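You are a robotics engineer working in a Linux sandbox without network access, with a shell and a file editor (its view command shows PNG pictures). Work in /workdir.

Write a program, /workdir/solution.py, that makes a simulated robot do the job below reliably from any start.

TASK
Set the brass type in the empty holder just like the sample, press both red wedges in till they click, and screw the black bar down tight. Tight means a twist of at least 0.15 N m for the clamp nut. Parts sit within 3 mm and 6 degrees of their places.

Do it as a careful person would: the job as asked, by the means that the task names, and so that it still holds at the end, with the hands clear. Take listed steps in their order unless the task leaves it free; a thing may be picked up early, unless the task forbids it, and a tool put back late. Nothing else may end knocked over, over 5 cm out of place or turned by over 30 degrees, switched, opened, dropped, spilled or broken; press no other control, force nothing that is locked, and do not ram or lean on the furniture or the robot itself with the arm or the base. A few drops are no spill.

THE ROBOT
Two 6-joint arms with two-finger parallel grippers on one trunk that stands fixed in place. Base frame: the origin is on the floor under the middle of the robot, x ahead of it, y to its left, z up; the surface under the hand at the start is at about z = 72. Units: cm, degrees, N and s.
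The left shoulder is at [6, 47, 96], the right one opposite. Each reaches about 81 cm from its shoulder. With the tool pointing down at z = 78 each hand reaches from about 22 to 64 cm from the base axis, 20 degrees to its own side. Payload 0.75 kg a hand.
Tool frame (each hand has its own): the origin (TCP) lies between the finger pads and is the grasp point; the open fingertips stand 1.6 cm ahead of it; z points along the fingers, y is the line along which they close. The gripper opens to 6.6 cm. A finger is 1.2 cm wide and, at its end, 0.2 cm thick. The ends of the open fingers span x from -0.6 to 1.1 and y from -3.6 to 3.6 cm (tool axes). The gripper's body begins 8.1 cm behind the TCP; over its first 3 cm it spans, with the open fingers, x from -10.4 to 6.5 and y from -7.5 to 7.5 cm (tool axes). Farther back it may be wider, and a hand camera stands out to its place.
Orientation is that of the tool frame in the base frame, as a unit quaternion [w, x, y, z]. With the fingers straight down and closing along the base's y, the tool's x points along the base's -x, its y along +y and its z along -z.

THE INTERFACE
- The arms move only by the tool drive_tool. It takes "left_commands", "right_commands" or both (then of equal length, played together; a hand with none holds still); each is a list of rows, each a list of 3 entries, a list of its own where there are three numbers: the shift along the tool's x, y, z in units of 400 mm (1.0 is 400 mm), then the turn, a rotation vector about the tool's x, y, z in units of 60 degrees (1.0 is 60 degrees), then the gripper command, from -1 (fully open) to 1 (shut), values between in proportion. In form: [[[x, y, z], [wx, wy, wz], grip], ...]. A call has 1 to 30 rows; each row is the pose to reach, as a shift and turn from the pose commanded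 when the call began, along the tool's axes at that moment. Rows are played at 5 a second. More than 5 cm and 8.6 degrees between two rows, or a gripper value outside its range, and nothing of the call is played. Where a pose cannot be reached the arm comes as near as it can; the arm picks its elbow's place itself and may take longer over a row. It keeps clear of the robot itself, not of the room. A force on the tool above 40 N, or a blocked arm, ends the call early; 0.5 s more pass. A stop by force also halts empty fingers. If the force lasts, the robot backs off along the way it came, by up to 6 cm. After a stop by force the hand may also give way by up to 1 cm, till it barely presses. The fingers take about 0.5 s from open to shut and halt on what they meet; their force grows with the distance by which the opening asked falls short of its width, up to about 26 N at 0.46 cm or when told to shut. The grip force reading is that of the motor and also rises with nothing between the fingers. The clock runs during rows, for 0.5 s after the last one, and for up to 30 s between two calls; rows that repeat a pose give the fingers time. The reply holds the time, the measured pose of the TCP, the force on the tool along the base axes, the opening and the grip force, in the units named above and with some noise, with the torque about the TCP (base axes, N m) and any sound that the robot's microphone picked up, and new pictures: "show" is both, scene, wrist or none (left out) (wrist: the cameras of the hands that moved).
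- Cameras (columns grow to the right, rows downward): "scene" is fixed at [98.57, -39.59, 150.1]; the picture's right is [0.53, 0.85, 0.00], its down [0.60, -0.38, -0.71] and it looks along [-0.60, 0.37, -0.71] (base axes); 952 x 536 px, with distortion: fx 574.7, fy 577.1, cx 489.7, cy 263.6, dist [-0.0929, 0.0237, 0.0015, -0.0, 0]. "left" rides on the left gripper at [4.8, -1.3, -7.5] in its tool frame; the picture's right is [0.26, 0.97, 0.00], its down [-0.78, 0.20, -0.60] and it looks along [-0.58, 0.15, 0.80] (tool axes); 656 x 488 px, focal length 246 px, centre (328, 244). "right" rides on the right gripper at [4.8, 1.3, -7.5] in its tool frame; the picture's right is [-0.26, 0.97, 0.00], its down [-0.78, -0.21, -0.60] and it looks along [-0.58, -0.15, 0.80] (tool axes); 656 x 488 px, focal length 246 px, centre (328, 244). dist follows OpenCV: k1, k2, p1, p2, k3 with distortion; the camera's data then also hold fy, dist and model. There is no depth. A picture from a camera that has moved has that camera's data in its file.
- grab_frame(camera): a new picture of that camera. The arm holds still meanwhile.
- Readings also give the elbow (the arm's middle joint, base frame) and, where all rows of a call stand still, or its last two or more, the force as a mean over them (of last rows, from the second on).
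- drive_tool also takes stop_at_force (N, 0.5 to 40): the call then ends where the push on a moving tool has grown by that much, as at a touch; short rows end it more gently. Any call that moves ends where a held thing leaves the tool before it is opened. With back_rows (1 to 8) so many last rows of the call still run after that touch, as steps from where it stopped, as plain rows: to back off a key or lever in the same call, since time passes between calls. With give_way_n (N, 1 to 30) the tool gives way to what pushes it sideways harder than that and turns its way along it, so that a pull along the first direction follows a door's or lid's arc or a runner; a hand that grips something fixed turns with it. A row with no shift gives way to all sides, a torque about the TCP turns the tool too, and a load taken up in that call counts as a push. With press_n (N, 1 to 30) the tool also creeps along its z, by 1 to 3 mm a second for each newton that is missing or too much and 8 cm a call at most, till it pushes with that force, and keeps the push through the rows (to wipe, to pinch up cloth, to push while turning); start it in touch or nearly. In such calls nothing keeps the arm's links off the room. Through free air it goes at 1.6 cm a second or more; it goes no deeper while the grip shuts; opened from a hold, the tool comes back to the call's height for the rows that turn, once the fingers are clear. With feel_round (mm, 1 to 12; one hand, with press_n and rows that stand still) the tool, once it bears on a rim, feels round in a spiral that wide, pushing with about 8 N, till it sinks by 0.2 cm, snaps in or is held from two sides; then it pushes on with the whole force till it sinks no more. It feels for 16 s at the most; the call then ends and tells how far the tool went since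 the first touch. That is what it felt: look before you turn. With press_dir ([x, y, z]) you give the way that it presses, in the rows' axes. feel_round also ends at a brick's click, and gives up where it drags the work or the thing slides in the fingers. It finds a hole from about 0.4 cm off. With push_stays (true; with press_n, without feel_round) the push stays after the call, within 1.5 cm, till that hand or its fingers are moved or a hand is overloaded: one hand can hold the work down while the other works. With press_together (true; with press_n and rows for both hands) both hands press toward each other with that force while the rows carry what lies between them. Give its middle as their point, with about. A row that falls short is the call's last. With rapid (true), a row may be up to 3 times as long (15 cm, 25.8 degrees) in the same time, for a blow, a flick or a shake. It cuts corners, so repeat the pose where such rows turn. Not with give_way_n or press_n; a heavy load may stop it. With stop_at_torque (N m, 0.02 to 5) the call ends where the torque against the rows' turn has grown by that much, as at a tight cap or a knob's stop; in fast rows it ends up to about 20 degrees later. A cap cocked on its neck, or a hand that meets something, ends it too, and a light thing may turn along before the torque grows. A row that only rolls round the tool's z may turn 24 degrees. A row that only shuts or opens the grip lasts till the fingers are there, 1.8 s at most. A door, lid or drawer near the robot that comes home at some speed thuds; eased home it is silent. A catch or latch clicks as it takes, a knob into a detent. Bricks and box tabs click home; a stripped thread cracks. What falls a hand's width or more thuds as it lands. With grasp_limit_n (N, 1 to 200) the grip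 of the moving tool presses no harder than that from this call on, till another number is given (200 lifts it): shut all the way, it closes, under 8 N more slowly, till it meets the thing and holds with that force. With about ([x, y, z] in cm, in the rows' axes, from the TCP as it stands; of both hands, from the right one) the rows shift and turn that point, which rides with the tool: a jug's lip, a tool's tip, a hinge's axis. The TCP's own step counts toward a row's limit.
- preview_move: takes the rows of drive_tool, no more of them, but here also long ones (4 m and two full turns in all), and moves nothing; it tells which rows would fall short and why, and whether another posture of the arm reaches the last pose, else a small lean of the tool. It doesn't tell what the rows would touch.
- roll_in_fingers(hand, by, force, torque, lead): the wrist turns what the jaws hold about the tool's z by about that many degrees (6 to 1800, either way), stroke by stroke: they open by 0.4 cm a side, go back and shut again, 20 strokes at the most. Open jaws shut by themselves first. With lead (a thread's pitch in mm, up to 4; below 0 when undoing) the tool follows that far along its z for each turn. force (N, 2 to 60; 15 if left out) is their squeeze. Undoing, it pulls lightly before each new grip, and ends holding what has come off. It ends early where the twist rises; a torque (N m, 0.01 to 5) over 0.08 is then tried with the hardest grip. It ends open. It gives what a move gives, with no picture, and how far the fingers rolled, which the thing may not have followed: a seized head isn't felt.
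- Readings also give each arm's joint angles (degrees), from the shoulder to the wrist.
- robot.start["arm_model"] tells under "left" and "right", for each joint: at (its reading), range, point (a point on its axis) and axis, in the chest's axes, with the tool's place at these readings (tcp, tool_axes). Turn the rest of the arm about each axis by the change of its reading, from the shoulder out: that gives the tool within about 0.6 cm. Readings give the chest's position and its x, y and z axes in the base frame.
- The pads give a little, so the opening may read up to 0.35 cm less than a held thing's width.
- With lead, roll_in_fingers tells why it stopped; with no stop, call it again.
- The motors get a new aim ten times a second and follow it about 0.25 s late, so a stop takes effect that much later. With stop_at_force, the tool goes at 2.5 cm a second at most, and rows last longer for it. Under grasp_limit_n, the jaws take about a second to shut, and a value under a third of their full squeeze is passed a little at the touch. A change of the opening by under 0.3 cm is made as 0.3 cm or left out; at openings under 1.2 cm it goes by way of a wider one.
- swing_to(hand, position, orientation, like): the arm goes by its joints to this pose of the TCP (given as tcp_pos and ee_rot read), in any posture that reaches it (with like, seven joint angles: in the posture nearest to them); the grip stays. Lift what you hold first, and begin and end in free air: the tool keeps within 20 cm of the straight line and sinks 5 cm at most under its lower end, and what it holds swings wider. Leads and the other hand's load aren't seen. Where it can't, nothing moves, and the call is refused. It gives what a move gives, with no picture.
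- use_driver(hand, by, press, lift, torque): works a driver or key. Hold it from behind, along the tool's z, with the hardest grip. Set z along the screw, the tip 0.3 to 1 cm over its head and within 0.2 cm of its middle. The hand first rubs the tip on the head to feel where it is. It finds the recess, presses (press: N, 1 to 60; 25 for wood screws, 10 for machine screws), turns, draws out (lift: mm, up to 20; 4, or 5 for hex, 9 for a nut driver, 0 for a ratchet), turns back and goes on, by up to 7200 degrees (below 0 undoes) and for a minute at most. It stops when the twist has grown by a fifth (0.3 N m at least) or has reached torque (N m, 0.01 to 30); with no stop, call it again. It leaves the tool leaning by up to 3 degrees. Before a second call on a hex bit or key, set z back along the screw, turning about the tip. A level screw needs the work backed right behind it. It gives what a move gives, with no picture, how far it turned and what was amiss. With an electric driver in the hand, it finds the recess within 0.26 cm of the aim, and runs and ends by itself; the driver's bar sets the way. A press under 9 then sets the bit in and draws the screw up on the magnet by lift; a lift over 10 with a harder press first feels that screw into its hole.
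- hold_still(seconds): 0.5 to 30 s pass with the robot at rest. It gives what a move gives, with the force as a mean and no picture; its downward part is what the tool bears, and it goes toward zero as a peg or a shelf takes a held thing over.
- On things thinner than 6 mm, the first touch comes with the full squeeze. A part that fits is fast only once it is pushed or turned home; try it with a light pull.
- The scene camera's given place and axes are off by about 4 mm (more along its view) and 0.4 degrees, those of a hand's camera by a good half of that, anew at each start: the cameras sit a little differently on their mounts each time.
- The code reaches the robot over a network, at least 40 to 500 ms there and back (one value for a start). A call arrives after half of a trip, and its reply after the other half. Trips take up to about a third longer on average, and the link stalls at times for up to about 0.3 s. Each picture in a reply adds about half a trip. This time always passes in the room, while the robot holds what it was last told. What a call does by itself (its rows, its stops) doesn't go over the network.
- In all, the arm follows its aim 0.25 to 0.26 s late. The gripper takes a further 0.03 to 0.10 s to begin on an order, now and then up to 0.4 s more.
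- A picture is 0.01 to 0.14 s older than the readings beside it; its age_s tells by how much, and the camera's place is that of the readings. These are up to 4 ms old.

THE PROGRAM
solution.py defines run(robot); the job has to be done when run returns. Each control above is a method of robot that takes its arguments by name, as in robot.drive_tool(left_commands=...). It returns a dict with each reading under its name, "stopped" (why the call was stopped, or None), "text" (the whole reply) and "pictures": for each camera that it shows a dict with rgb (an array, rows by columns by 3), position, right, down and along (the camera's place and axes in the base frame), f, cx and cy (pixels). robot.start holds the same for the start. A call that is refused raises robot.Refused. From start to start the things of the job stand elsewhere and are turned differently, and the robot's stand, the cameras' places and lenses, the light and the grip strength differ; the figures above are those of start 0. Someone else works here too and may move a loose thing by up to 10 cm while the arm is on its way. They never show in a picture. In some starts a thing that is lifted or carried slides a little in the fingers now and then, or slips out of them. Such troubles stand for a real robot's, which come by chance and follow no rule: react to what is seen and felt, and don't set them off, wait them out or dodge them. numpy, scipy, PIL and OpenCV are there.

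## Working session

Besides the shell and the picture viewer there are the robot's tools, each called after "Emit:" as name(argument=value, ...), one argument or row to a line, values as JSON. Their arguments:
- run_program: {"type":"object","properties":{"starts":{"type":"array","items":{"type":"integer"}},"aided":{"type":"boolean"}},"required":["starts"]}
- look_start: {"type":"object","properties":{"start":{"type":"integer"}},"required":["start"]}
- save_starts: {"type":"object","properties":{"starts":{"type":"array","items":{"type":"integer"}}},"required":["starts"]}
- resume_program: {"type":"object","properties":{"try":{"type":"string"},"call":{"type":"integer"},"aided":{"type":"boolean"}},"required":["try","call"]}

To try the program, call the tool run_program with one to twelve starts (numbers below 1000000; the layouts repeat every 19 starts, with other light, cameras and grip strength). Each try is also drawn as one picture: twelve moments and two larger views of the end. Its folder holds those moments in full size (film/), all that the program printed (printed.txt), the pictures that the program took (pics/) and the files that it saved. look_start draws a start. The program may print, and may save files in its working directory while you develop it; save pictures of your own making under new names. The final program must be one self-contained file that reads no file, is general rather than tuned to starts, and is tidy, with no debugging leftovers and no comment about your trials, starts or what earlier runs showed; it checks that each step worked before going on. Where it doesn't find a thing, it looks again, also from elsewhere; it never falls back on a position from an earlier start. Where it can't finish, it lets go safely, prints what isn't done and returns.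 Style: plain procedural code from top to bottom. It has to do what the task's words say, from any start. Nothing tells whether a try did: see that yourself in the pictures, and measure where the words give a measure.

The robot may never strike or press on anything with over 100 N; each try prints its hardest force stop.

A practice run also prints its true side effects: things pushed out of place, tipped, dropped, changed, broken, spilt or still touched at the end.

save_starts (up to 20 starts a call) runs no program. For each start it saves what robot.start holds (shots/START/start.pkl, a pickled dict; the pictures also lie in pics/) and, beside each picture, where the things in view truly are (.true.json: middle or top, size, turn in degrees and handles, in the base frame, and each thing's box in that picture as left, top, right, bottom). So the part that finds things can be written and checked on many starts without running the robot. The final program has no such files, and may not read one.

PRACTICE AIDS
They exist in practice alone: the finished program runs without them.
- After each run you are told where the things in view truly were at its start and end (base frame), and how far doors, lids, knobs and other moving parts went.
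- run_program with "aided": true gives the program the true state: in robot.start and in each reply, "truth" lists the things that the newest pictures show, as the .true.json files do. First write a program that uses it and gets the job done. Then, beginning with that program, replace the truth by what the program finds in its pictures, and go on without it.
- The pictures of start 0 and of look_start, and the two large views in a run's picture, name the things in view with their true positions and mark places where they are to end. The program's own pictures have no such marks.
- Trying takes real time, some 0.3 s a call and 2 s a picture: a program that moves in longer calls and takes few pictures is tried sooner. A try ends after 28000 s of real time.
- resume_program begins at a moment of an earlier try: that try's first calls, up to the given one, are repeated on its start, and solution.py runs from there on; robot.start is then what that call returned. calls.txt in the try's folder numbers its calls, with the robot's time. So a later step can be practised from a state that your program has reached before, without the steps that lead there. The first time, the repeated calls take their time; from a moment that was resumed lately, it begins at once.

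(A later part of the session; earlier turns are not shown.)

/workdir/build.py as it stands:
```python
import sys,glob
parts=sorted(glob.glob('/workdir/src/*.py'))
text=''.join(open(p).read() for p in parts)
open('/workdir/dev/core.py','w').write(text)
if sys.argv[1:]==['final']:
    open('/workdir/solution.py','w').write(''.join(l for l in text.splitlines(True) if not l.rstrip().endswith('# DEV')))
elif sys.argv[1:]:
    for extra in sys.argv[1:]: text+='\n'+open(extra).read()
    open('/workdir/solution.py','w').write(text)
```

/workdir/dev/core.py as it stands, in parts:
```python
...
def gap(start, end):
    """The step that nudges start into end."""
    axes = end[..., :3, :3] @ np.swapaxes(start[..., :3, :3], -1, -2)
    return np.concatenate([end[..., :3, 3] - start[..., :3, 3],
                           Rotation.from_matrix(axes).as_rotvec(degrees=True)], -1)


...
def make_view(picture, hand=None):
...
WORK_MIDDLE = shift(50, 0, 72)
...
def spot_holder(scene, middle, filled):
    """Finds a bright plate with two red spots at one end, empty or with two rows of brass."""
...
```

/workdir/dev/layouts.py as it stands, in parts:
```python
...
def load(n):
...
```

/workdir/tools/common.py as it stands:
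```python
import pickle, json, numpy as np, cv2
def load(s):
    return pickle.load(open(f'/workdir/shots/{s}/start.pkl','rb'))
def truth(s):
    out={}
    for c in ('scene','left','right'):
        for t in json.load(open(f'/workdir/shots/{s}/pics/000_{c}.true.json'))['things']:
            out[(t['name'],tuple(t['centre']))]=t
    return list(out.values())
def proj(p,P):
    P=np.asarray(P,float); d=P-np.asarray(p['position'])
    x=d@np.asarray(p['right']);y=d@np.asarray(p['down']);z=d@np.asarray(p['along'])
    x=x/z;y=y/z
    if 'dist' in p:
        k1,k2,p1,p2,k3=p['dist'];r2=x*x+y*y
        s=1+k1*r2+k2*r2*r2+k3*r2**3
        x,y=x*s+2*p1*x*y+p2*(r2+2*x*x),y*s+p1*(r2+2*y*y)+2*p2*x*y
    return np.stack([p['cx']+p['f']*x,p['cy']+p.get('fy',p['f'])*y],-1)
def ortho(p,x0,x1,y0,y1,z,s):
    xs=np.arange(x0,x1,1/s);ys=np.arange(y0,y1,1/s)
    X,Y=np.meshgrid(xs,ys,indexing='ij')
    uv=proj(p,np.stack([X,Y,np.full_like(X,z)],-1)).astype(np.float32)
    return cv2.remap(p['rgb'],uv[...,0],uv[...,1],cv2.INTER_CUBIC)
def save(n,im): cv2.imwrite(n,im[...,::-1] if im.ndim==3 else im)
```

View /workdir/runs/065_start1033/film.png

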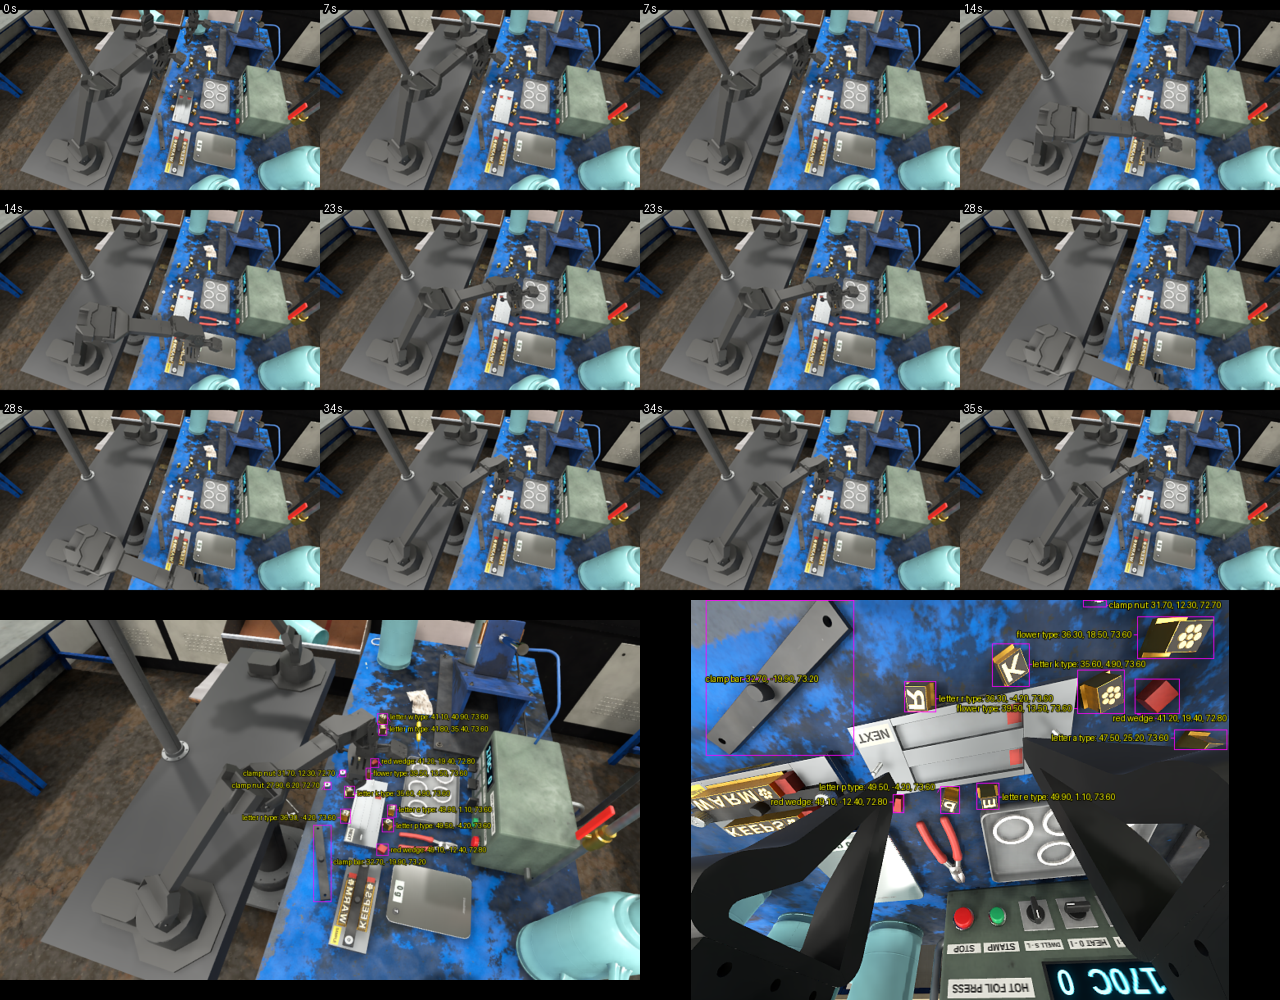

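```bash
cd /workdir && ls runs/065_start1033/film runs/065_start1033/pics | head -60; cat dev/lg.py; cat tools/t83.py; cat src/20*
```

```text
runs/065_start1033/film:
00_0s.png
01_7s.png
02_7s.png
03_14s.png
04_14s.png
05_23s.png
06_23s.png
07_28s.png
08_28s.png
09_34s.png
10_34s.png
11_35s.png

runs/065_start1033/pics:
000_left.json
000_left.png
000_right.json
000_right.png
000_scene.json
000_scene.png
003_left.json
003_left.png
004_right.json
004_right.png
008_right.json
008_right.png
011_right.json
011_right.png
013_right.json
013_right.png
016_right.json
016_right.png
019_right.json
019_right.png
022_right.json
022_right.png
import sys,pickle,time; sys.path[:0]=['/workdir/dev','/workdir/tools']
from core import *; import core
from common import save
np.set_printoptions(linewidth=200,suppress=True,precision=2)
def openlog(d):
    L,S=pickle.load(open(f'/workdir/runs/{d}/log.pkl','rb'));vars(state).update(S)
    for e in L:
        if 'left_tcp_pos' in e: take_readings(e);e['q']=dict(state.joints)
    return L
def viewof(e,h=None,model=True):
    h=h or [c for c in e['pictures'] if c!='scene'][0];p=dict(e['pictures'][h]);p['rgb']=cv2.imdecode(p['rgb'],1)
    if h=='scene':
        v=make_view(p);v.pose=state.model.scene;return v
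    take_readings(e);state.load=dict(e['load']);return make_view(p,h)
def overlay(v,kind,poses,c,half=50,k=4):
    x0,y0=np.clip(np.round(c).astype(int)-half,0,np.array(v.image.shape[1::-1])-2*half)
    im=cv2.resize(v.image[y0:y0+2*half,x0:x0+2*half],None,fx=k,fy=k,interpolation=cv2.INTER_CUBIC).clip(0,255).astype(np.uint8)
    for pose,col in zip(poses,[(0,255,0),(0,255,255),(255,255,0),(255,0,255)]):
        e=part_edges(kind,carry(inverse(pose),v.pose[:3,3]))
        for p in project(v,carry(pose,e[:,:3])): cv2.circle(im,tuple(((p-[x0,y0]+.5)*k).astype(int)),1,col,-1)
    return im
def at(L,n):
    e=[e for e in L if set(e.get('pictures') or ())-{'scene'} and e['n']>=n][0];state.values=e['values'];state.model=build_model(state.values);return viewof(e)
def sheet(ims,n=3,name='m'):
    n=min(len(ims),n)
    while len(ims)%n: ims.append(ims[0]*0)
    save('/workdir/v/%s.png'%name,np.vstack([np.hstack(ims[i:i+n]) for i in range(0,len(ims),n)]))
def cp(run,name): return pickle.load(open(f'/workdir/runs/{run}/cp_{name}.pkl','rb'))
import sys; sys.path[:0]=['/workdir/dev']
from lg import *
L=openlog(sys.argv[1])
for e in L:
    if int(sys.argv[2])<=e['n']<=int(sys.argv[3]) and 'q' in e and e['moved']:
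        h=e['moved'][0]; state.values=e['values'];state.model=build_model(state.values);state.load=dict(e['load'])
        T=tool_pose(h,e['q'][h])
        print(e['n'],h[0],carry(T,TIP),'z',T[:3,2],'y',T[:3,1],e[h+'_width'],e[h+'_ft_force'],e['rows'])

# ---------------------------------------------------------------- the arms

HANDS = ("left", "right")
SHOULDER = {"left": shift(6, 47, 96), "right": shift(6, -47, 96)}
JOINT_SIGN = {"left": np.array([-1, 1, 1, -1, 1, -1.]), "right": np.ones(6)}
UPPER_ARM, FOREARM, HAND_LENGTH, ELBOW_OFFSET = 30.594, 30.0, 19.974, 11.31
JOINT_LOW = np.array([-120, -95, 22, -120, 8, -171.])
JOINT_HIGH = np.array([120, 67.3, 160, 120, 122, 171.])
HIGHEST_AIM = np.array([175, 66.6, 175, 175, 125, 174])
PLATE_FRONT, PLATE_TOP, WRIST_RADIUS = 12.4, -9.5, 3.
GRIPPER_BACK = np.array([(x, side * y, z) for x, y, z in ((-11.5, 3, -11.6), (-4, 7.5, -8.1), (6.5, 7.5, -8.1)) for side in (-1, 1)])
FULL_OPENING = 6.6
MASSES = np.array([1.0, 1.2, 0.45, -0.02])
SAG = np.array([0, .125, .08, .3, .3, 0])
FRICTION = np.array([.25, .65, .4, .15, .15, .25])
COMPLIANCE = np.array([.77, .17, .24, .9, .4, 3.3])


def arm_chain(q):
    """Joint axes, a point on each and the tool's pose, all from the shoulder."""
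    q = np.asarray(q, float)
    waist = turn(2, q[..., 0])
    upper = waist @ turn(1, q[..., 1] + ELBOW_OFFSET - 90)
    fore = waist @ turn(1, q[..., 1] + q[..., 2] - 90)
    rolled = fore @ turn(0, q[..., 3])
    hand = rolled @ turn(1, q[..., 4])
    elbow = UPPER_ARM * upper[..., :3, 0]
    wrist = elbow + FOREARM * fore[..., :3, 0]
    axes = [waist[..., :3, 2], waist[..., :3, 1], waist[..., :3, 1], fore[..., :3, 0], rolled[..., :3, 1],
            hand[..., :3, 0]]
    tool = frame(wrist + HAND_LENGTH * hand[..., :3, 0], (hand @ turn(0, q[..., 5]) @ turn(1, 90))[..., :3, :3])
    return np.stack(axes, -2), np.stack([0 * elbow, 0 * elbow, elbow, wrist, wrist, wrist], -2), tool


def arm_angles(tool):
    """Joint angles for a tool pose given from the shoulder; NaN where it is out of reach."""
    wrist = tool[..., :3, 3] - HAND_LENGTH * tool[..., :3, 2]
    span = size(wrist)
    pitch = np.arctan2(size(wrist[..., :2]), wrist[..., 2])
    with np.errstate(invalid="ignore"):
        upper = np.degrees(pitch - np.arccos((UPPER_ARM**2 + span**2 - FOREARM**2) / (2 * UPPER_ARM * span)))
        fore = np.degrees(pitch + np.arccos((FOREARM**2 + span**2 - UPPER_ARM**2) / (2 * FOREARM * span)))
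    waist = np.degrees(np.arctan2(wrist[..., 1], wrist[..., 0]))
    m = turn(1, 90 - fore) @ turn(2, -waist) @ tool @ turn(1, -90)
    last = np.degrees([np.arctan2(m[..., 1, 0], -m[..., 2, 0]), np.arccos(np.clip(m[..., 0, 0], -1, 1)),
                       np.arctan2(m[..., 0, 1], m[..., 0, 2])])
    return np.stack([waist, upper - ELBOW_OFFSET, fore - upper + ELBOW_OFFSET, *last], -1)


def weight_levers(q):
    """Torque (N m) on each joint from 1 kg at the elbow, the wrist, the TCP and 1 m beside the TCP."""
    axes, pivots, tool = arm_chain(q)
    points = np.stack([pivots[..., 2, :], pivots[..., 3, :], tool[..., :3, 3]], -2)
    arms = points[..., None, :, :] - pivots[..., :, None, :]
    arms[..., 3:, 0, :] = 0
    arms = np.concatenate([arms, 100 * tool[..., None, None, :3, 0] + 0 * arms[..., :1, :]], -2)
    return .0981 * (arms[..., 0] * axes[..., None, 1] - arms[..., 1] * axes[..., None, 0])


def weight_torques(hand, q):
    return weight_levers(q) @ (MASSES + [0, 0, state.load[hand], 0])


def jacobian(q, point):
    """Motion (cm, degrees) of a point fixed in the tool, per degree of each joint, in base axes."""
    axes, pivots, tool = arm_chain(q)
    return np.vstack([np.radians(np.cross(axes, carry(tool, point) - pivots)).T, axes.T])


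def tool_pose(hand, q, model=None):
    """Where the tool truly is when the joints read q."""
    arm = (model or state.model).arms[hand]
    return arm.shoulder @ arm_chain(q + arm.offset + arm.flex * weight_torques(hand, q))[2]


def joints_for(hand, tool):
    """What the joints read when the tool truly has this pose."""
    arm = state.model.arms[hand]
    q = arm_angles(inverse(arm.shoulder) @ tool) - arm.offset
    return q - arm.flex * weight_torques(hand, q - arm.flex * weight_torques(hand, q))


def joint_room(q):
    """Degrees left to the nearest joint limit, or to the robot's own plate; negative where out of reach.

    A degree of the shoulder and a cm to the plate count thrice.
    """
    _, pivots, tool = arm_chain(q)
    points = GRIPPER_BACK @ np.swapaxes(tool[..., :3, :3], -1, -2) + tool[..., None, :3, 3]
    x, _, z = np.moveaxis(np.concatenate([points, pivots[..., 3:4, :] - WRIST_RADIUS], -2), -1, 0)
    plate = 3 * np.maximum(x - PLATE_FRONT, z - PLATE_TOP).min(-1)
    return np.nan_to_num(np.minimum((np.minimum(q - JOINT_LOW, JOINT_HIGH - q) * [1, 3, 1, 1, 1, 1]).min(-1), plate), nan=-99)


def take_readings(reply):
    state.reply = reply
    for hand in HANDS:
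        q = np.delete(reply[hand + "_joint angles"], 2) * JOINT_SIGN[hand]
        w, x, y, z = reply[hand + "_ee_rot"]
        read = frame(reply[hand + "_tcp_pos"], Rotation.from_quat([x, y, z, w]).as_matrix())
        miss = gap(SHOULDER[hand] @ arm_chain(q)[2], read)
        weights = np.array([100, 100, 100, 15, 15, 15.])
        slope = jacobian(q, (0, 0, 0)) * weights[:, None]
        state.joints[hand] = q + np.linalg.solve(slope.T @ slope + 900 * np.eye(6), slope.T @ (miss * weights))
        state.opening[hand] = reply[hand + "_width"]


def play(hand, aims, **options):
    """Sends joint aims to an arm, one a row. Tells whether they were played without a stop on torque."""
    poses, last = [], state.aim[hand]
    for aim in np.minimum(aims, HIGHEST_AIM):
        step = gap(*arm_chain([last, aim])[2])
        count = int(max(size(step[:3]) / 4.8, size(step[3:]) / 8.3)) + 1
        poses += list(np.linspace(last, aim, count + 1)[1:])
        last = aim
    for first in range(0, len(poses), 30):
        part = np.array(poses[first:first + 30])
        steps = gap(np.eye(4), inverse(arm_chain(state.aim[hand])[2]) @ arm_chain(part)[2])
        grip = float(np.clip(1 - 2 * state.asked[hand] / FULL_OPENING, -1, 1))
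        rows = [[(step[:3] / 40).tolist(), (step[3:] / 60).tolist(), grip] for step in steps]
        reply = state.robot.drive_tool(**{hand + "_commands": rows}, **options)
        take_readings(reply)
        state.aim[hand] = part[-1]
        state.heard += str(reply.get("heard", ""))
        if reply["stopped"] or "out of reach" in reply["text"]:
            reset_aims()
            if "torque grew" not in str(reply["stopped"]):
                raise Trouble(reply["stopped"] or "a pose is out of reach")
            return False
    return True


def reset_aims():
    """Makes the robot's commanded poses known ones again, without moving the arms."""
    for hand in HANDS:
        q = state.joints[hand]
        state.aim[hand] = q - SAG * weight_torques(hand, q)
        pose = SHOULDER[hand] @ arm_chain(state.aim[hand])[2]
        orientation = np.roll(Rotation.from_matrix(pose[:3, :3]).as_quat(), 1)
        try:
            take_readings(state.robot.swing_to(hand=hand, position=pose[:3, 3].tolist(), orientation=orientation.tolist()))
        except state.robot.Refused:
            say('REFUSED', hand)  # DEV
            state.aim[hand] = q


def aims_for(hand, path):
    """Aims that lead the soft joints along a path of readings, against sag and friction."""
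    sag, last = SAG * weight_torques(hand, path), state.joints[hand]
    lead = np.clip((state.aim[hand] - last + sag[0]) / FRICTION, -1, 1)
    aims = []
    for q, down in zip(path, sag):
        lead = np.clip(lead + (q - last) / .03, -1, 1)
        aims.append(q - down + lead * FRICTION)
        last = q
    return np.array(aims)


def follow(hand, corners, speed=20., rest=1, **options):
    """Moves through joint readings at a speed (cm/s), easing in and out."""
    corners = np.vstack([state.joints[hand], corners])
    fine = np.vstack([np.linspace(a, b, 8, endpoint=False) for a, b in zip(corners, corners[1:])] + [corners[-1]])
    tools = arm_chain(fine)[2]
    steps = gap(tools[:-1], tools[1:])
    rows = np.r_[0, np.cumsum(np.maximum(size(steps[:, :3]) * 5 / speed, size(steps[:, 3:]) / 7.6) + 1e-6)]
    count = int(rows[-1] + 2)
    pace = np.cumsum(np.minimum(1, np.minimum(np.arange(1, count + 1) / 2, np.arange(count, 0, -1) / 3)))
    path = np.stack([np.interp(pace / pace[-1] * rows[-1], rows, column) for column in fine.T], -1)
    aims = aims_for(hand, path)
    return play(hand, list(aims) + [aims[-1]] * rest, **options)
```

```bash
cd /workdir && python tools/t83.py 065_start1033 3 17; python - <<'EOF'
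import cv2,numpy as np
d='/workdir/runs/065_start1033/'
a=[cv2.imread(d+f) for f in ('film/05_23s.png','film/07_28s.png')]
b=[cv2.imread(d+f) for f in ('pics/013_right.png','pics/019_right.png')]
top=np.hstack([cv2.resize(x,(800,450)) for x in a]); bot=np.hstack([cv2.resize(x,(800,595)) for x in b])
cv2.imwrite('/workdir/v/m.png',np.vstack([top,bot]))
EOF
python - <<'EOF'
import json
print(json.load(open('/workdir/runs/065_start1033/pics/000_scene.json')))
EOF
ls shots/7 shots/7/pics; python -c "
import json
for t in json.load(open('/workdir/shots/7/pics/000_scene.true.json')): print(t if isinstance(t,str) else (t['name'],t['centre']))" | head -40
```

```text
3 l [-8.24 58.18 24.05] z [-0.02  0.01 -1.  ] y [0.   1.   0.01] 6.61 [0.5, -0.6, -0.2] 1
4 r [-17.43  25.38  26.01] z [-0.01 -0.03 -1.  ] y [-0.01  1.   -0.03] 6.61 [-0.5, -1.3, -1.2] 1
5 l [-16.78  79.85  37.41] z [ 0.2  -0.02 -0.98] y [-0.21  0.97 -0.06] 6.61 [1.8, -0.5, 0.8] 9
6 r [ 0.95  0.02 15.09] z [-0.09 -0.23 -0.97] y [-0.16  0.96 -0.21] 6.61 [2.8, 1.8, -0.6] 12
7 r [ 0.95  0.01 15.1 ] z [-0.09 -0.23 -0.97] y [-0.16  0.96 -0.21] 6.61 [2.4, 1.3, -1.1] 1
8 r [ 3.62 -3.6  14.22] z [-0.03 -0.03 -1.  ] y [-0.09  1.   -0.03] 6.61 [3.7, 0.3, -0.3] 5
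9 r [ 3.62 -3.61 14.22] z [-0.03 -0.03 -1.  ] y [-0.09  1.   -0.03] 6.61 [2.3, 1.3, -1.2] 1
10 r [-0.84 -3.5  14.62] z [-0.13 -0.01 -0.99] y [-0.24  0.97  0.02] 6.61 [2.4, 0.3, -0.8] 5
11 r [-0.85 -3.5  14.62] z [-0.13 -0.01 -0.99] y [-0.24  0.97  0.02] 6.61 [2.7, 0.9, -0.9] 1
12 r [ 4.13 17.76 15.45] z [ 0.22  0.   -0.98] y [-0.31  0.95 -0.07] 6.61 [-2.5, -1.1, 0.0] 11
13 r [ 4.14 17.79 15.44] z [ 0.22  0.   -0.98] y [-0.31  0.95 -0.07] 6.61 [-2.3, -1.6, -0.2] 1
14 r [  6.71 -18.63  15.33] z [-0.04  0.11 -0.99] y [-0.05  0.99  0.11] 6.61 [2.4, 0.4, -0.9] 12
15 r [  6.71 -18.63  15.33] z [-0.04  0.11 -0.99] y [-0.05  0.99  0.11] 6.61 [2.8, 0.0, 0.0] 1
16 r [-7.05 29.25 15.19] z [-0.   -0.02 -1.  ] y [-0.06  1.   -0.02] 6.61 [-2.8, -3.3, -0.2] 16
17 r [-7.04 29.26 15.2 ] z [-0.   -0.02 -1.  ] y [-0.06  1.   -0.02] 6.61 [-3.1, -3.7, 0.6] 1
{'position': [44.79, -55.39, 159.65], 'right': [0.9701, 0.2426, 0.0], 'down': [0.2011, -0.8044, -0.5591], 'along': [-0.1356, 0.5424, -0.8291], 'f': 484.4, 'cx': 489.7, 'cy': 263.6, 'fy': 486.4, 'dist': [-0.0929, 0.0237, 0.0015, -0.0, 0], 'model': 'radial', 'age_s': 0.048}
shots/7:
pics
start.pkl

shots/7/pics:
000_left.json
000_left.png
000_left.true.json
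000_right.json
000_right.png
000_right.true.json
000_scene.json
000_scene.png
000_scene.true.json
time_s
things
```

View /workdir/v/m.png

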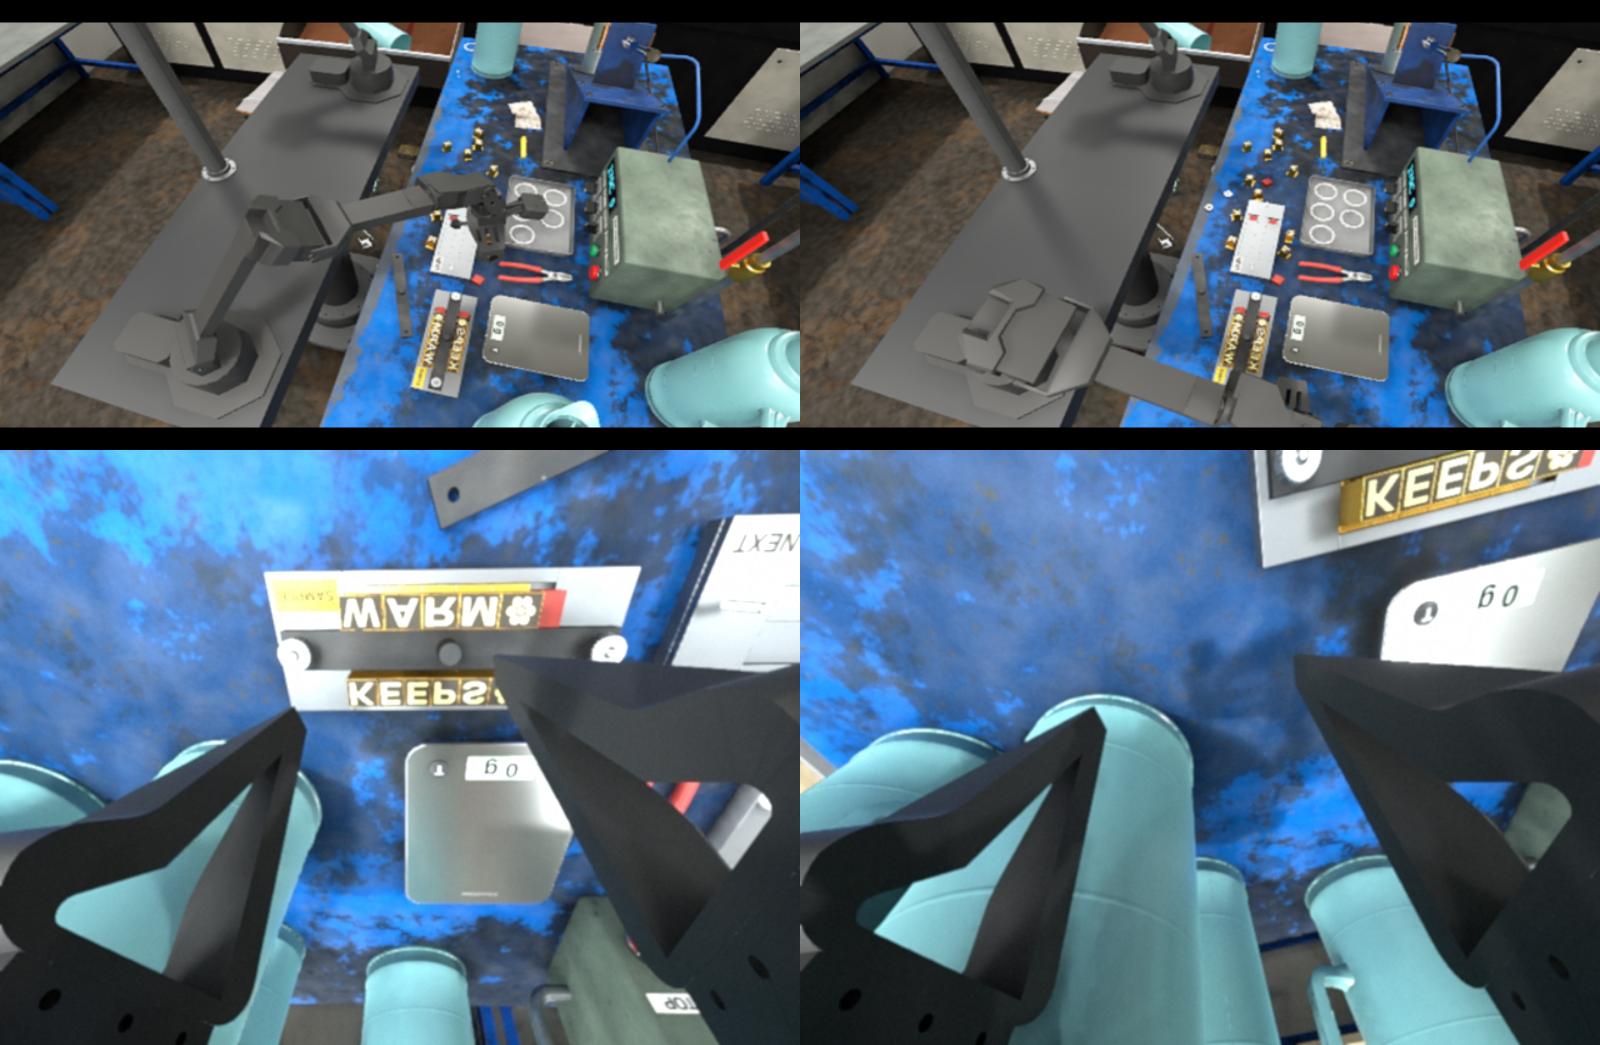

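Emit:
save_starts(
  starts=[1033,2000,2001,2002,2003,2004,2005,2006,2007,2008,2009,2010,2011,2012,2013,2014,2015,2016,2017,2018],
)

```text
shots/1033: start.pkl, pics/000_scene.true.json, pics/000_right.true.json, pics/000_left.true.json
shots/2000: start.pkl, pics/000_scene.true.json, pics/000_right.true.json, pics/000_left.true.json
shots/2001: start.pkl, pics/000_scene.true.json, pics/000_right.true.json, pics/000_left.true.json
shots/2002: start.pkl, pics/000_scene.true.json, pics/000_right.true.json, pics/000_left.true.json
shots/2003: start.pkl, pics/000_scene.true.json, pics/000_right.true.json, pics/000_left.true.json
shots/2004: start.pkl, pics/000_scene.true.json, pics/000_right.true.json, pics/000_left.true.json
shots/2005: start.pkl, pics/000_scene.true.json, pics/000_right.true.json, pics/000_left.true.json
shots/2006: start.pkl, pics/000_scene.true.json, pics/000_right.true.json, pics/000_left.true.json
shots/2007: start.pkl, pics/000_scene.true.json, pics/000_right.true.json, pics/000_left.true.json
shots/2008: start.pkl, pics/000_scene.true.json, pics/000_right.true.json, pics/000_left.true.json
shots/2009: start.pkl, pics/000_scene.true.json, pics/000_right.true.json, pics/000_left.true.json
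shots/2010: start.pkl, pics/000_scene.true.json, pics/000_right.true.json, pics/000_left.true.json
shots/2011: start.pkl, pics/000_scene.true.json, pics/000_right.true.json, pics/000_left.true.json
shots/2012: start.pkl, pics/000_scene.true.json, pics/000_right.true.json, pics/000_left.true.json
shots/2013: start.pkl, pics/000_scene.true.json, pics/000_right.true.json, pics/000_left.true.json
shots/2014: start.pkl, pics/000_scene.true.json, pics/000_right.true.json, pics/000_left.true.json
shots/2015: start.pkl, pics/000_scene.true.json, pics/000_right.true.json, pics/000_left.true.json
shots/2016: start.pkl, pics/000_scene.true.json, pics/000_right.true.json, pics/000_left.true.json
shots/2017: start.pkl, pics/000_scene.true.json, pics/000_right.true.json, pics/000_left.true.json
shots/2018: start.pkl, pics/000_scene.true.json, pics/000_right.true.json, pics/000_left.true.json
```

```bash
cd /workdir; ls shots | tr '\n' ' '; python -c "
import json
print([ (t['name']) for t in json.load(open('/workdir/shots/7/pics/000_scene.true.json'))['things']])"; ls runs | wc -l; du -sh runs; df -h . | tail -1
```

```text
0 1 10 1000 1001 1002 1003 1004 1005 1006 1007 1008 1009 1010 1011 1012 1013 1014 1015 1016 1017 1018 1019 1033 11 12 13 14 15 16 17 18 2 2000 2001 2002 2003 2004 2005 2006 2007 2008 2009 2010 2011 2012 2013 2014 2015 2016 2017 2018 3 4 5 6 7 8 9 ['letter k type', 'letter e type', 'letter e type', 'letter p type', 'letter s type', 'flower type', 'letter w type', 'letter a type', 'letter r type', 'letter m type', 'flower type', 'clamp bar', 'red wedge', 'clamp nut', 'red wedge', 'clamp nut']
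137
18G	runs
/dev/vda        252G   20G   62G  24% /
```

Emit:
save_starts(
  starts=[2019,2020,2021,2022,2023,2024,2025,2026,2027,2028,2029,2030,2031,2032,2033,2034,2035,2036,2037,2038],
)

```text
shots/2019: start.pkl, pics/000_scene.true.json, pics/000_right.true.json, pics/000_left.true.json
shots/2020: start.pkl, pics/000_scene.true.json, pics/000_right.true.json, pics/000_left.true.json
shots/2021: start.pkl, pics/000_scene.true.json, pics/000_right.true.json, pics/000_left.true.json
shots/2022: start.pkl, pics/000_scene.true.json, pics/000_right.true.json, pics/000_left.true.json
shots/2023: start.pkl, pics/000_scene.true.json, pics/000_right.true.json, pics/000_left.true.json
shots/2024: start.pkl, pics/000_scene.true.json, pics/000_right.true.json, pics/000_left.true.json
shots/2025: start.pkl, pics/000_scene.true.json, pics/000_right.true.json, pics/000_left.true.json
shots/2026: start.pkl, pics/000_scene.true.json, pics/000_right.true.json, pics/000_left.true.json
shots/2027: start.pkl, pics/000_scene.true.json, pics/000_right.true.json, pics/000_left.true.json
shots/2028: start.pkl, pics/000_scene.true.json, pics/000_right.true.json, pics/000_left.true.json
shots/2029: start.pkl, pics/000_scene.true.json, pics/000_right.true.json, pics/000_left.true.json
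shots/2030: start.pkl, pics/000_scene.true.json, pics/000_right.true.json, pics/000_left.true.json
shots/2031: start.pkl, pics/000_scene.true.json, pics/000_right.true.json, pics/000_left.true.json
shots/2032: start.pkl, pics/000_scene.true.json, pics/000_right.true.json, pics/000_left.true.json
shots/2033: start.pkl, pics/000_scene.true.json, pics/000_right.true.json, pics/000_left.true.json
shots/2034: start.pkl, pics/000_scene.true.json, pics/000_right.true.json, pics/000_left.true.json
shots/2035: start.pkl, pics/000_scene.true.json, pics/000_right.true.json, pics/000_left.true.json
shots/2036: start.pkl, pics/000_scene.true.json, pics/000_right.true.json, pics/000_left.true.json
shots/2037: start.pkl, pics/000_scene.true.json, pics/000_right.true.json, pics/000_left.true.json
shots/2038: start.pkl, pics/000_scene.true.json, pics/000_right.true.json, pics/000_left.true.json
```

Emit:
save_starts(
  starts=[2039,2040,2041,2042,2043,2044,2045,2046,2047,2048,2049,2050,2051,2052,2053,2054,2055,2056,2057,2058],
)

```text
shots/2039: start.pkl, pics/000_scene.true.json, pics/000_right.true.json, pics/000_left.true.json
shots/2040: start.pkl, pics/000_scene.true.json, pics/000_right.true.json, pics/000_left.true.json
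shots/2041: start.pkl, pics/000_scene.true.json, pics/000_right.true.json, pics/000_left.true.json
shots/2042: start.pkl, pics/000_scene.true.json, pics/000_right.true.json, pics/000_left.true.json
shots/2043: start.pkl, pics/000_scene.true.json, pics/000_right.true.json, pics/000_left.true.json
shots/2044: start.pkl, pics/000_scene.true.json, pics/000_right.true.json, pics/000_left.true.json
shots/2045: start.pkl, pics/000_scene.true.json, pics/000_right.true.json, pics/000_left.true.json
shots/2046: start.pkl, pics/000_scene.true.json, pics/000_right.true.json, pics/000_left.true.json
shots/2047: start.pkl, pics/000_scene.true.json, pics/000_right.true.json, pics/000_left.true.json
shots/2048: start.pkl, pics/000_scene.true.json, pics/000_right.true.json, pics/000_left.true.json
shots/2049: start.pkl, pics/000_scene.true.json, pics/000_right.true.json, pics/000_left.true.json
shots/2050: start.pkl, pics/000_scene.true.json, pics/000_right.true.json, pics/000_left.true.json
shots/2051: start.pkl, pics/000_scene.true.json, pics/000_right.true.json, pics/000_left.true.json
shots/2052: start.pkl, pics/000_scene.true.json, pics/000_right.true.json, pics/000_left.true.json
shots/2053: start.pkl, pics/000_scene.true.json, pics/000_right.true.json, pics/000_left.true.json
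shots/2054: start.pkl, pics/000_scene.true.json, pics/000_right.true.json, pics/000_left.true.json
shots/2055: start.pkl, pics/000_scene.true.json, pics/000_right.true.json, pics/000_left.true.json
shots/2056: start.pkl, pics/000_scene.true.json, pics/000_right.true.json, pics/000_left.true.json
shots/2057: start.pkl, pics/000_scene.true.json, pics/000_right.true.json, pics/000_left.true.json
shots/2058: start.pkl, pics/000_scene.true.json, pics/000_right.true.json, pics/000_left.true.json
```

```bash
cd /workdir && python build.py && cat > tools/t90.py <<'EOF'
import sys,glob,os; sys.path[:0]=['/workdir/dev']
from lg import *
HOLD={0:(52.5,-1),1:(47.5,-1),2:(52.5,-1),3:(57.5,-6),4:(47.5,4),5:(52.5,4),6:(47.5,4),8:(42.5,-1),9:(57.5,-6),10:(47.5,4),11:(42.5,-1),16:(57.5,-1)}
notes=[]
core.say=lambda *a: notes.append(a)
core.LEAST_LIKENESS=.01
for s in sorted(map(int,os.listdir('/workdir/shots'))):
    st=pickle.load(open(f'/workdir/shots/{s}/start.pkl','rb'))
    p=st['pictures']['scene']; v=make_view(p); notes.clear()
    h=spot_holder(v,WORK_MIDDLE,False); m=spot_holder(v,WORK_MIDDLE,True)
    print(s,s%19,np.round(p['position']),h[:2,3].round(1),'%.2f'%notes[0][2],(m-h)[:2,3].round(1),'%.2f'%notes[1][2],round(gap(h,m)[5]),round(gap(WORK_MIDDLE,h)[5]))
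EOF
python tools/t90.py | sort -k2,2n -s | sed 's/  */ /g; s/\[ /[/g; s/ \]/]/g; s/\. / /g; s/\.\]/]/g'
```

```text
0 0 [99 -40 150] [51.8 -0.5] 0.71 [3.3 -28.3] 0.65 3 0
1007 0 [83 -45 159] [52.5 -0.8] 0.71 [2.8 -28.5] 0.61 0 0
2014 0 [30 -81 138] [52.2 -0.2] 0.60 [2.3 -28] 0.56 -3 0
2033 0 [117 12 137] [52.9 -1.2] 0.71 [3.1 -28.3] 0.61 3 -3
2052 0 [88 -35 162] [52 -1] 0.76 [3.3 -28.5] 0.63 3 0
1 1 [91 14 163] [47.5 -1] 0.85 [3 -28.5] 0.65 3 0
1008 1 [94 -46 146] [47.5 -1.8] 0.79 [2.5 -28] 0.61 0 0
2015 1 [71 -103 160] [47 -0.2] 0.77 [2.7 -28.1] 0.55 3 0
2034 1 [93 -30 157] [47.8 -1.5] 0.82 [2.8 -28.5] 0.53 3 0
2053 1 [60 75 137] [47 -0.8] 0.66 [3 -28.8] 0.66 3 0
2 2 [98 20 155] [52.8 -1] 0.78 [3.1 -28.5] 0.65 3 0
1009 2 [71 46 159] [51.8 -1] 0.81 [2.5 -28.2] 0.64 0 0
2016 2 [85 21 164] [52 -1] 0.81 [3.3 -28.5] 0.64 3 0
2035 2 [84 41 155] [53.2 -1.2] 0.77 [2.5 -28.2] 0.65 0 0
2054 2 [61 -60 154] [51.8 -1.8] 0.83 [2.8 -28] 0.67 0 0
3 3 [78 -73 139] [57 -6.8] 0.85 [2.8 -27.8] 0.58 0 0
1010 3 [108 39 135] [57.2 -6.6] 0.78 [3.2 -28.6] 0.59 6 -3
2017 3 [77 63 141] [57 -6.8] 0.80 [2.8 -29] 0.60 0 0
2036 3 [82 43 157] [57.2 -6] 0.85 [2.5 -28.8] 0.65 0 0
2055 3 [95 22 160] [56.5 -5.8] 0.72 [3.1 -28.8] 0.59 3 0
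4 4 [53 -58 161] [48.2 4.8] 0.80 [2.5 -28.2] 0.64 0 0
1011 4 [76 -36 165] [47.8 3.8] 0.80 [2.8 -28.3] 0.66 3 0
2018 4 [108 1 148] [47.5 4] 0.79 [3.3 -28.7] 0.60 3 0
2037 4 [72 -59 150] [47.8 3.8] 0.70 [2.8 -28] 0.60 3 0
2056 4 [138 38 157] [47.2 4.2] 0.74 [2.8 -28.7] 0.57 6 -3
5 5 [100 4 157] [52.8 4.2] 0.88 [3 -28.7] 0.62 3 0
1012 5 [71 -52 153] [52.2 4] 0.84 [2.5 -28.2] 0.64 0 0
2000 5 [98 -37 144] [52.8 4] 0.82 [2.8 -28.2] 0.62 0 0
2019 5 [75 -53 150] [53 3] 0.87 [2.8 -28] 0.56 3 0
2038 5 [99 32 153] [51.2 3.9] 0.83 [3.3 -28.5] 0.69 6 -3
2057 5 [70 -41 162] [51.8 5] 0.88 [2.7 -28.3] 0.64 3 0
6 6 [66 -61 145] [47 4] 0.68 [3 -28.3] 0.55 3 0
1013 6 [96 15 157] [47.2 4.2] 0.74 [3.3 -28.5] 0.59 3 0
2001 6 [100 41 142] [46.8 4.2] 0.68 [3.3 -28.5] 0.63 3 0
2020 6 [105 38 138] [48.2 4.5] 0.64 [3.2 -28] 0.65 3 0
2039 6 [71 -35 164] [47.5 5] 0.76 [3 -28.8] 0.65 3 0
2058 6 [55 -94 165] [47.5 4.2] 0.64 [2.8 -28.2] 0.48 0 0
7 7 [64 44 165] [41.9 -1.1] 0.69 [3.1 -28.7] 0.69 6 -3
1014 7 [64 -69 136] [43.5 -0.7] 0.54 [2.3 -27.9] 0.51 0 -3
1033 7 [45 -55 160] [45.8 -29] 0.76 [0 -0.5] 0.59 0 0
2002 7 [92 -49 134] [43.4 -2.4] 0.66 [2.9 -27.6] 0.65 6 -3
2021 7 [94 9 156] [43.2 -1.1] 0.71 [2.9 -28.6] 0.61 6 -3
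2040 7 [111 66 165] [42.1 -1.2] 0.64 [2.9 -28.3] 0.64 6 -6
8 8 [19 73 136] [43 -1.2] 0.80 [2.5 -29] 0.61 0 0
1015 8 [95 -48 139] [42 -0.5] 0.79 [3.3 -28.5] 0.59 3 0
2003 8 [93 -24 154] [41.8 -1.5] 0.85 [3 -28.5] 0.56 0 0
2022 8 [103 22 136] [43.5 -0.8] 0.77 [2.8 -28.5] 0.56 0 0
2041 8 [105 8 190] [42.5 -0.2] 0.84 [3 -28.8] 0.60 3 0
9 9 [114 20 142] [58.2 -6] 0.82 [3.1 -28.7] 0.62 3 0
1016 9 [70 -75 142] [57.5 -6] 0.84 [2.8 -28.2] 0.61 0 0
2004 9 [122 -6 137] [56.9 -6.1] 0.79 [2.9 -28.9] 0.42 6 -3
2023 9 [102 41 142] [57.8 -7] 0.79 [2.9 -28.7] 0.63 3 0
2042 9 [68 55 154] [57.8 -6.5] 0.74 [2.8 -28.8] 0.62 0 0
10 10 [97 50 137] [48 3.2] 0.78 [2.5 -29.2] 0.59 0 0
1017 10 [86 46 153] [47.5 4] 0.83 [2.5 -28.8] 0.65 0 0
2005 10 [77 53 155] [47 3.8] 0.79 [3.1 -28.8] 0.63 3 0
2024 10 [83 28 164] [47.5 4] 0.87 [3 -28.5] 0.65 3 0
2043 10 [105 39 136] [46.5 3.5] 0.77 [3.1 -29.1] 0.61 3 0
11 11 [-13 27 161] [41.5 -0.5] 0.60 [1.7 -28.4] 0.56 -3 0
1018 11 [90 0 151] [42 -2] 0.66 [3.1 -28.5] 0.61 3 0
2006 11 [99 -0 141] [42.8 -1.5] 0.69 [3.3 -28.7] 0.59 3 0
2025 11 [74 25 158] [43 -1] 0.71 [3.1 -29] 0.64 3 0
2044 11 [-22 35 149] [42.5 -0.6] 0.63 [1.9 -28.6] 0.60 -6 3
12 12 [83 56 149] [52 -1.5] 0.78 [3.1 -28.8] 0.62 3 0
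1000 12 [95 47 147] [52.4 -1.4] 0.79 [2.9 -28.6] 0.62 6 -3
1019 12 [81 55 152] [52.8 -1] 0.80 [3.1 -28.5] 0.66 3 0
2007 12 [76 45 162] [51.5 -1.5] 0.83 [2.8 -28.5] 0.69 0 0
2026 12 [105 37 143] [52.8 -1] 0.80 [3.1 -28.7] 0.62 3 0
2045 12 [94 34 156] [51.5 -1.2] 0.81 [3.1 -28.6] 0.69 3 0
13 13 [91 52 145] [57.2 -6.6] 0.64 [3 -28.9] 0.60 6 -3
1001 13 [107 -37 151] [57.5 -6] 0.68 [3.3 -28.5] 0.58 3 0
2008 13 [108 -51 141] [57.2 -6] 0.70 [3.3 -28.5] 0.58 3 0
2027 13 [86 33 163] [56.5 -6.2] 0.75 [2.5 -28.8] 0.70 0 0
2046 13 [95 41 152] [56.9 -6.9] 0.69 [2.6 -29.1] 0.63 3 -3
14 14 [111 -39 136] [57.5 -1] 0.80 [3 -28.2] 0.61 3 0
1002 14 [79 -70 189] [56.8 -1] 0.86 [2.8 -28.3] 0.58 3 0
2009 14 [100 51 143] [57.8 0] 0.80 [3 -28.5] 0.65 3 0
2028 14 [108 -30 148] [57.8 -0.8] 0.86 [2.8 -28.5] 0.61 0 0
2047 14 [90 -47 153] [57.8 -1.8] 0.87 [2.8 -28.2] 0.60 0 0
15 15 [112 15 140] [47.2 3.8] 0.72 [2.8 -28.8] 0.57 0 0
1003 15 [107 13 146] [45.7 4.2] 0.76 [3.1 -28.8] 0.59 6 -3
2010 15 [90 -15 160] [47 4.2] 0.81 [3 -28.5] 0.55 3 0
2029 15 [91 -29 153] [48 3.8] 0.78 [3 -28.2] 0.63 3 0
2048 15 [70 -36 163] [47.5 3.2] 0.81 [3.1 -28.3] 0.61 3 0
16 16 [84 36 164] [57.2 -1.2] 0.85 [2.8 -28.8] 0.58 0 0
1004 16 [85 -36 163] [58.8 -1.2] 0.85 [2.8 -28.2] 0.56 3 0
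2011 16 [114 14 146] [57.2 0] 0.81 [3.3 -28.5] 0.52 3 0
2030 16 [106 -43 140] [57.5 -1.2] 0.81 [3.3 -28.5] 0.52 3 0
2049 16 [47 -72 146] [57.8 -0.8] 0.85 [2 -28.1] 0.49 -3 0
17 17 [69 -59 152] [52.8 -1.2] 0.76 [3.1 -28.5] 0.52 3 0
1005 17 [74 -59 149] [52.2 -0.8] 0.76 [2.8 -28.5] 0.52 3 0
2012 17 [53 -56 160] [52.2 -0.2] 0.79 [2.8 -28.8] 0.53 0 0
2031 17 [54 -55 161] [52.2 -1.2] 0.75 [2.2 -28.2] 0.50 0 0
2050 17 [96 30 156] [53.2 -1] 0.73 [2.8 -28.7] 0.62 3 0
18 18 [95 25 160] [58 -6.5] 0.87 [3.1 -28.7] 0.67 3 0
1006 18 [117 16 140] [56.7 -6.4] 0.75 [2.8 -28.9] 0.61 3 -3
2013 18 [80 31 166] [56.8 -5.5] 0.84 [3 -28.3] 0.65 3 0
2032 18 [92 40 152] [58 -5.2] 0.83 [3 -28] 0.63 3 0
2051 18 [95 -53 150] [57.5 -5.2] 0.85 [3 -28.5] 0.63 3 0
```

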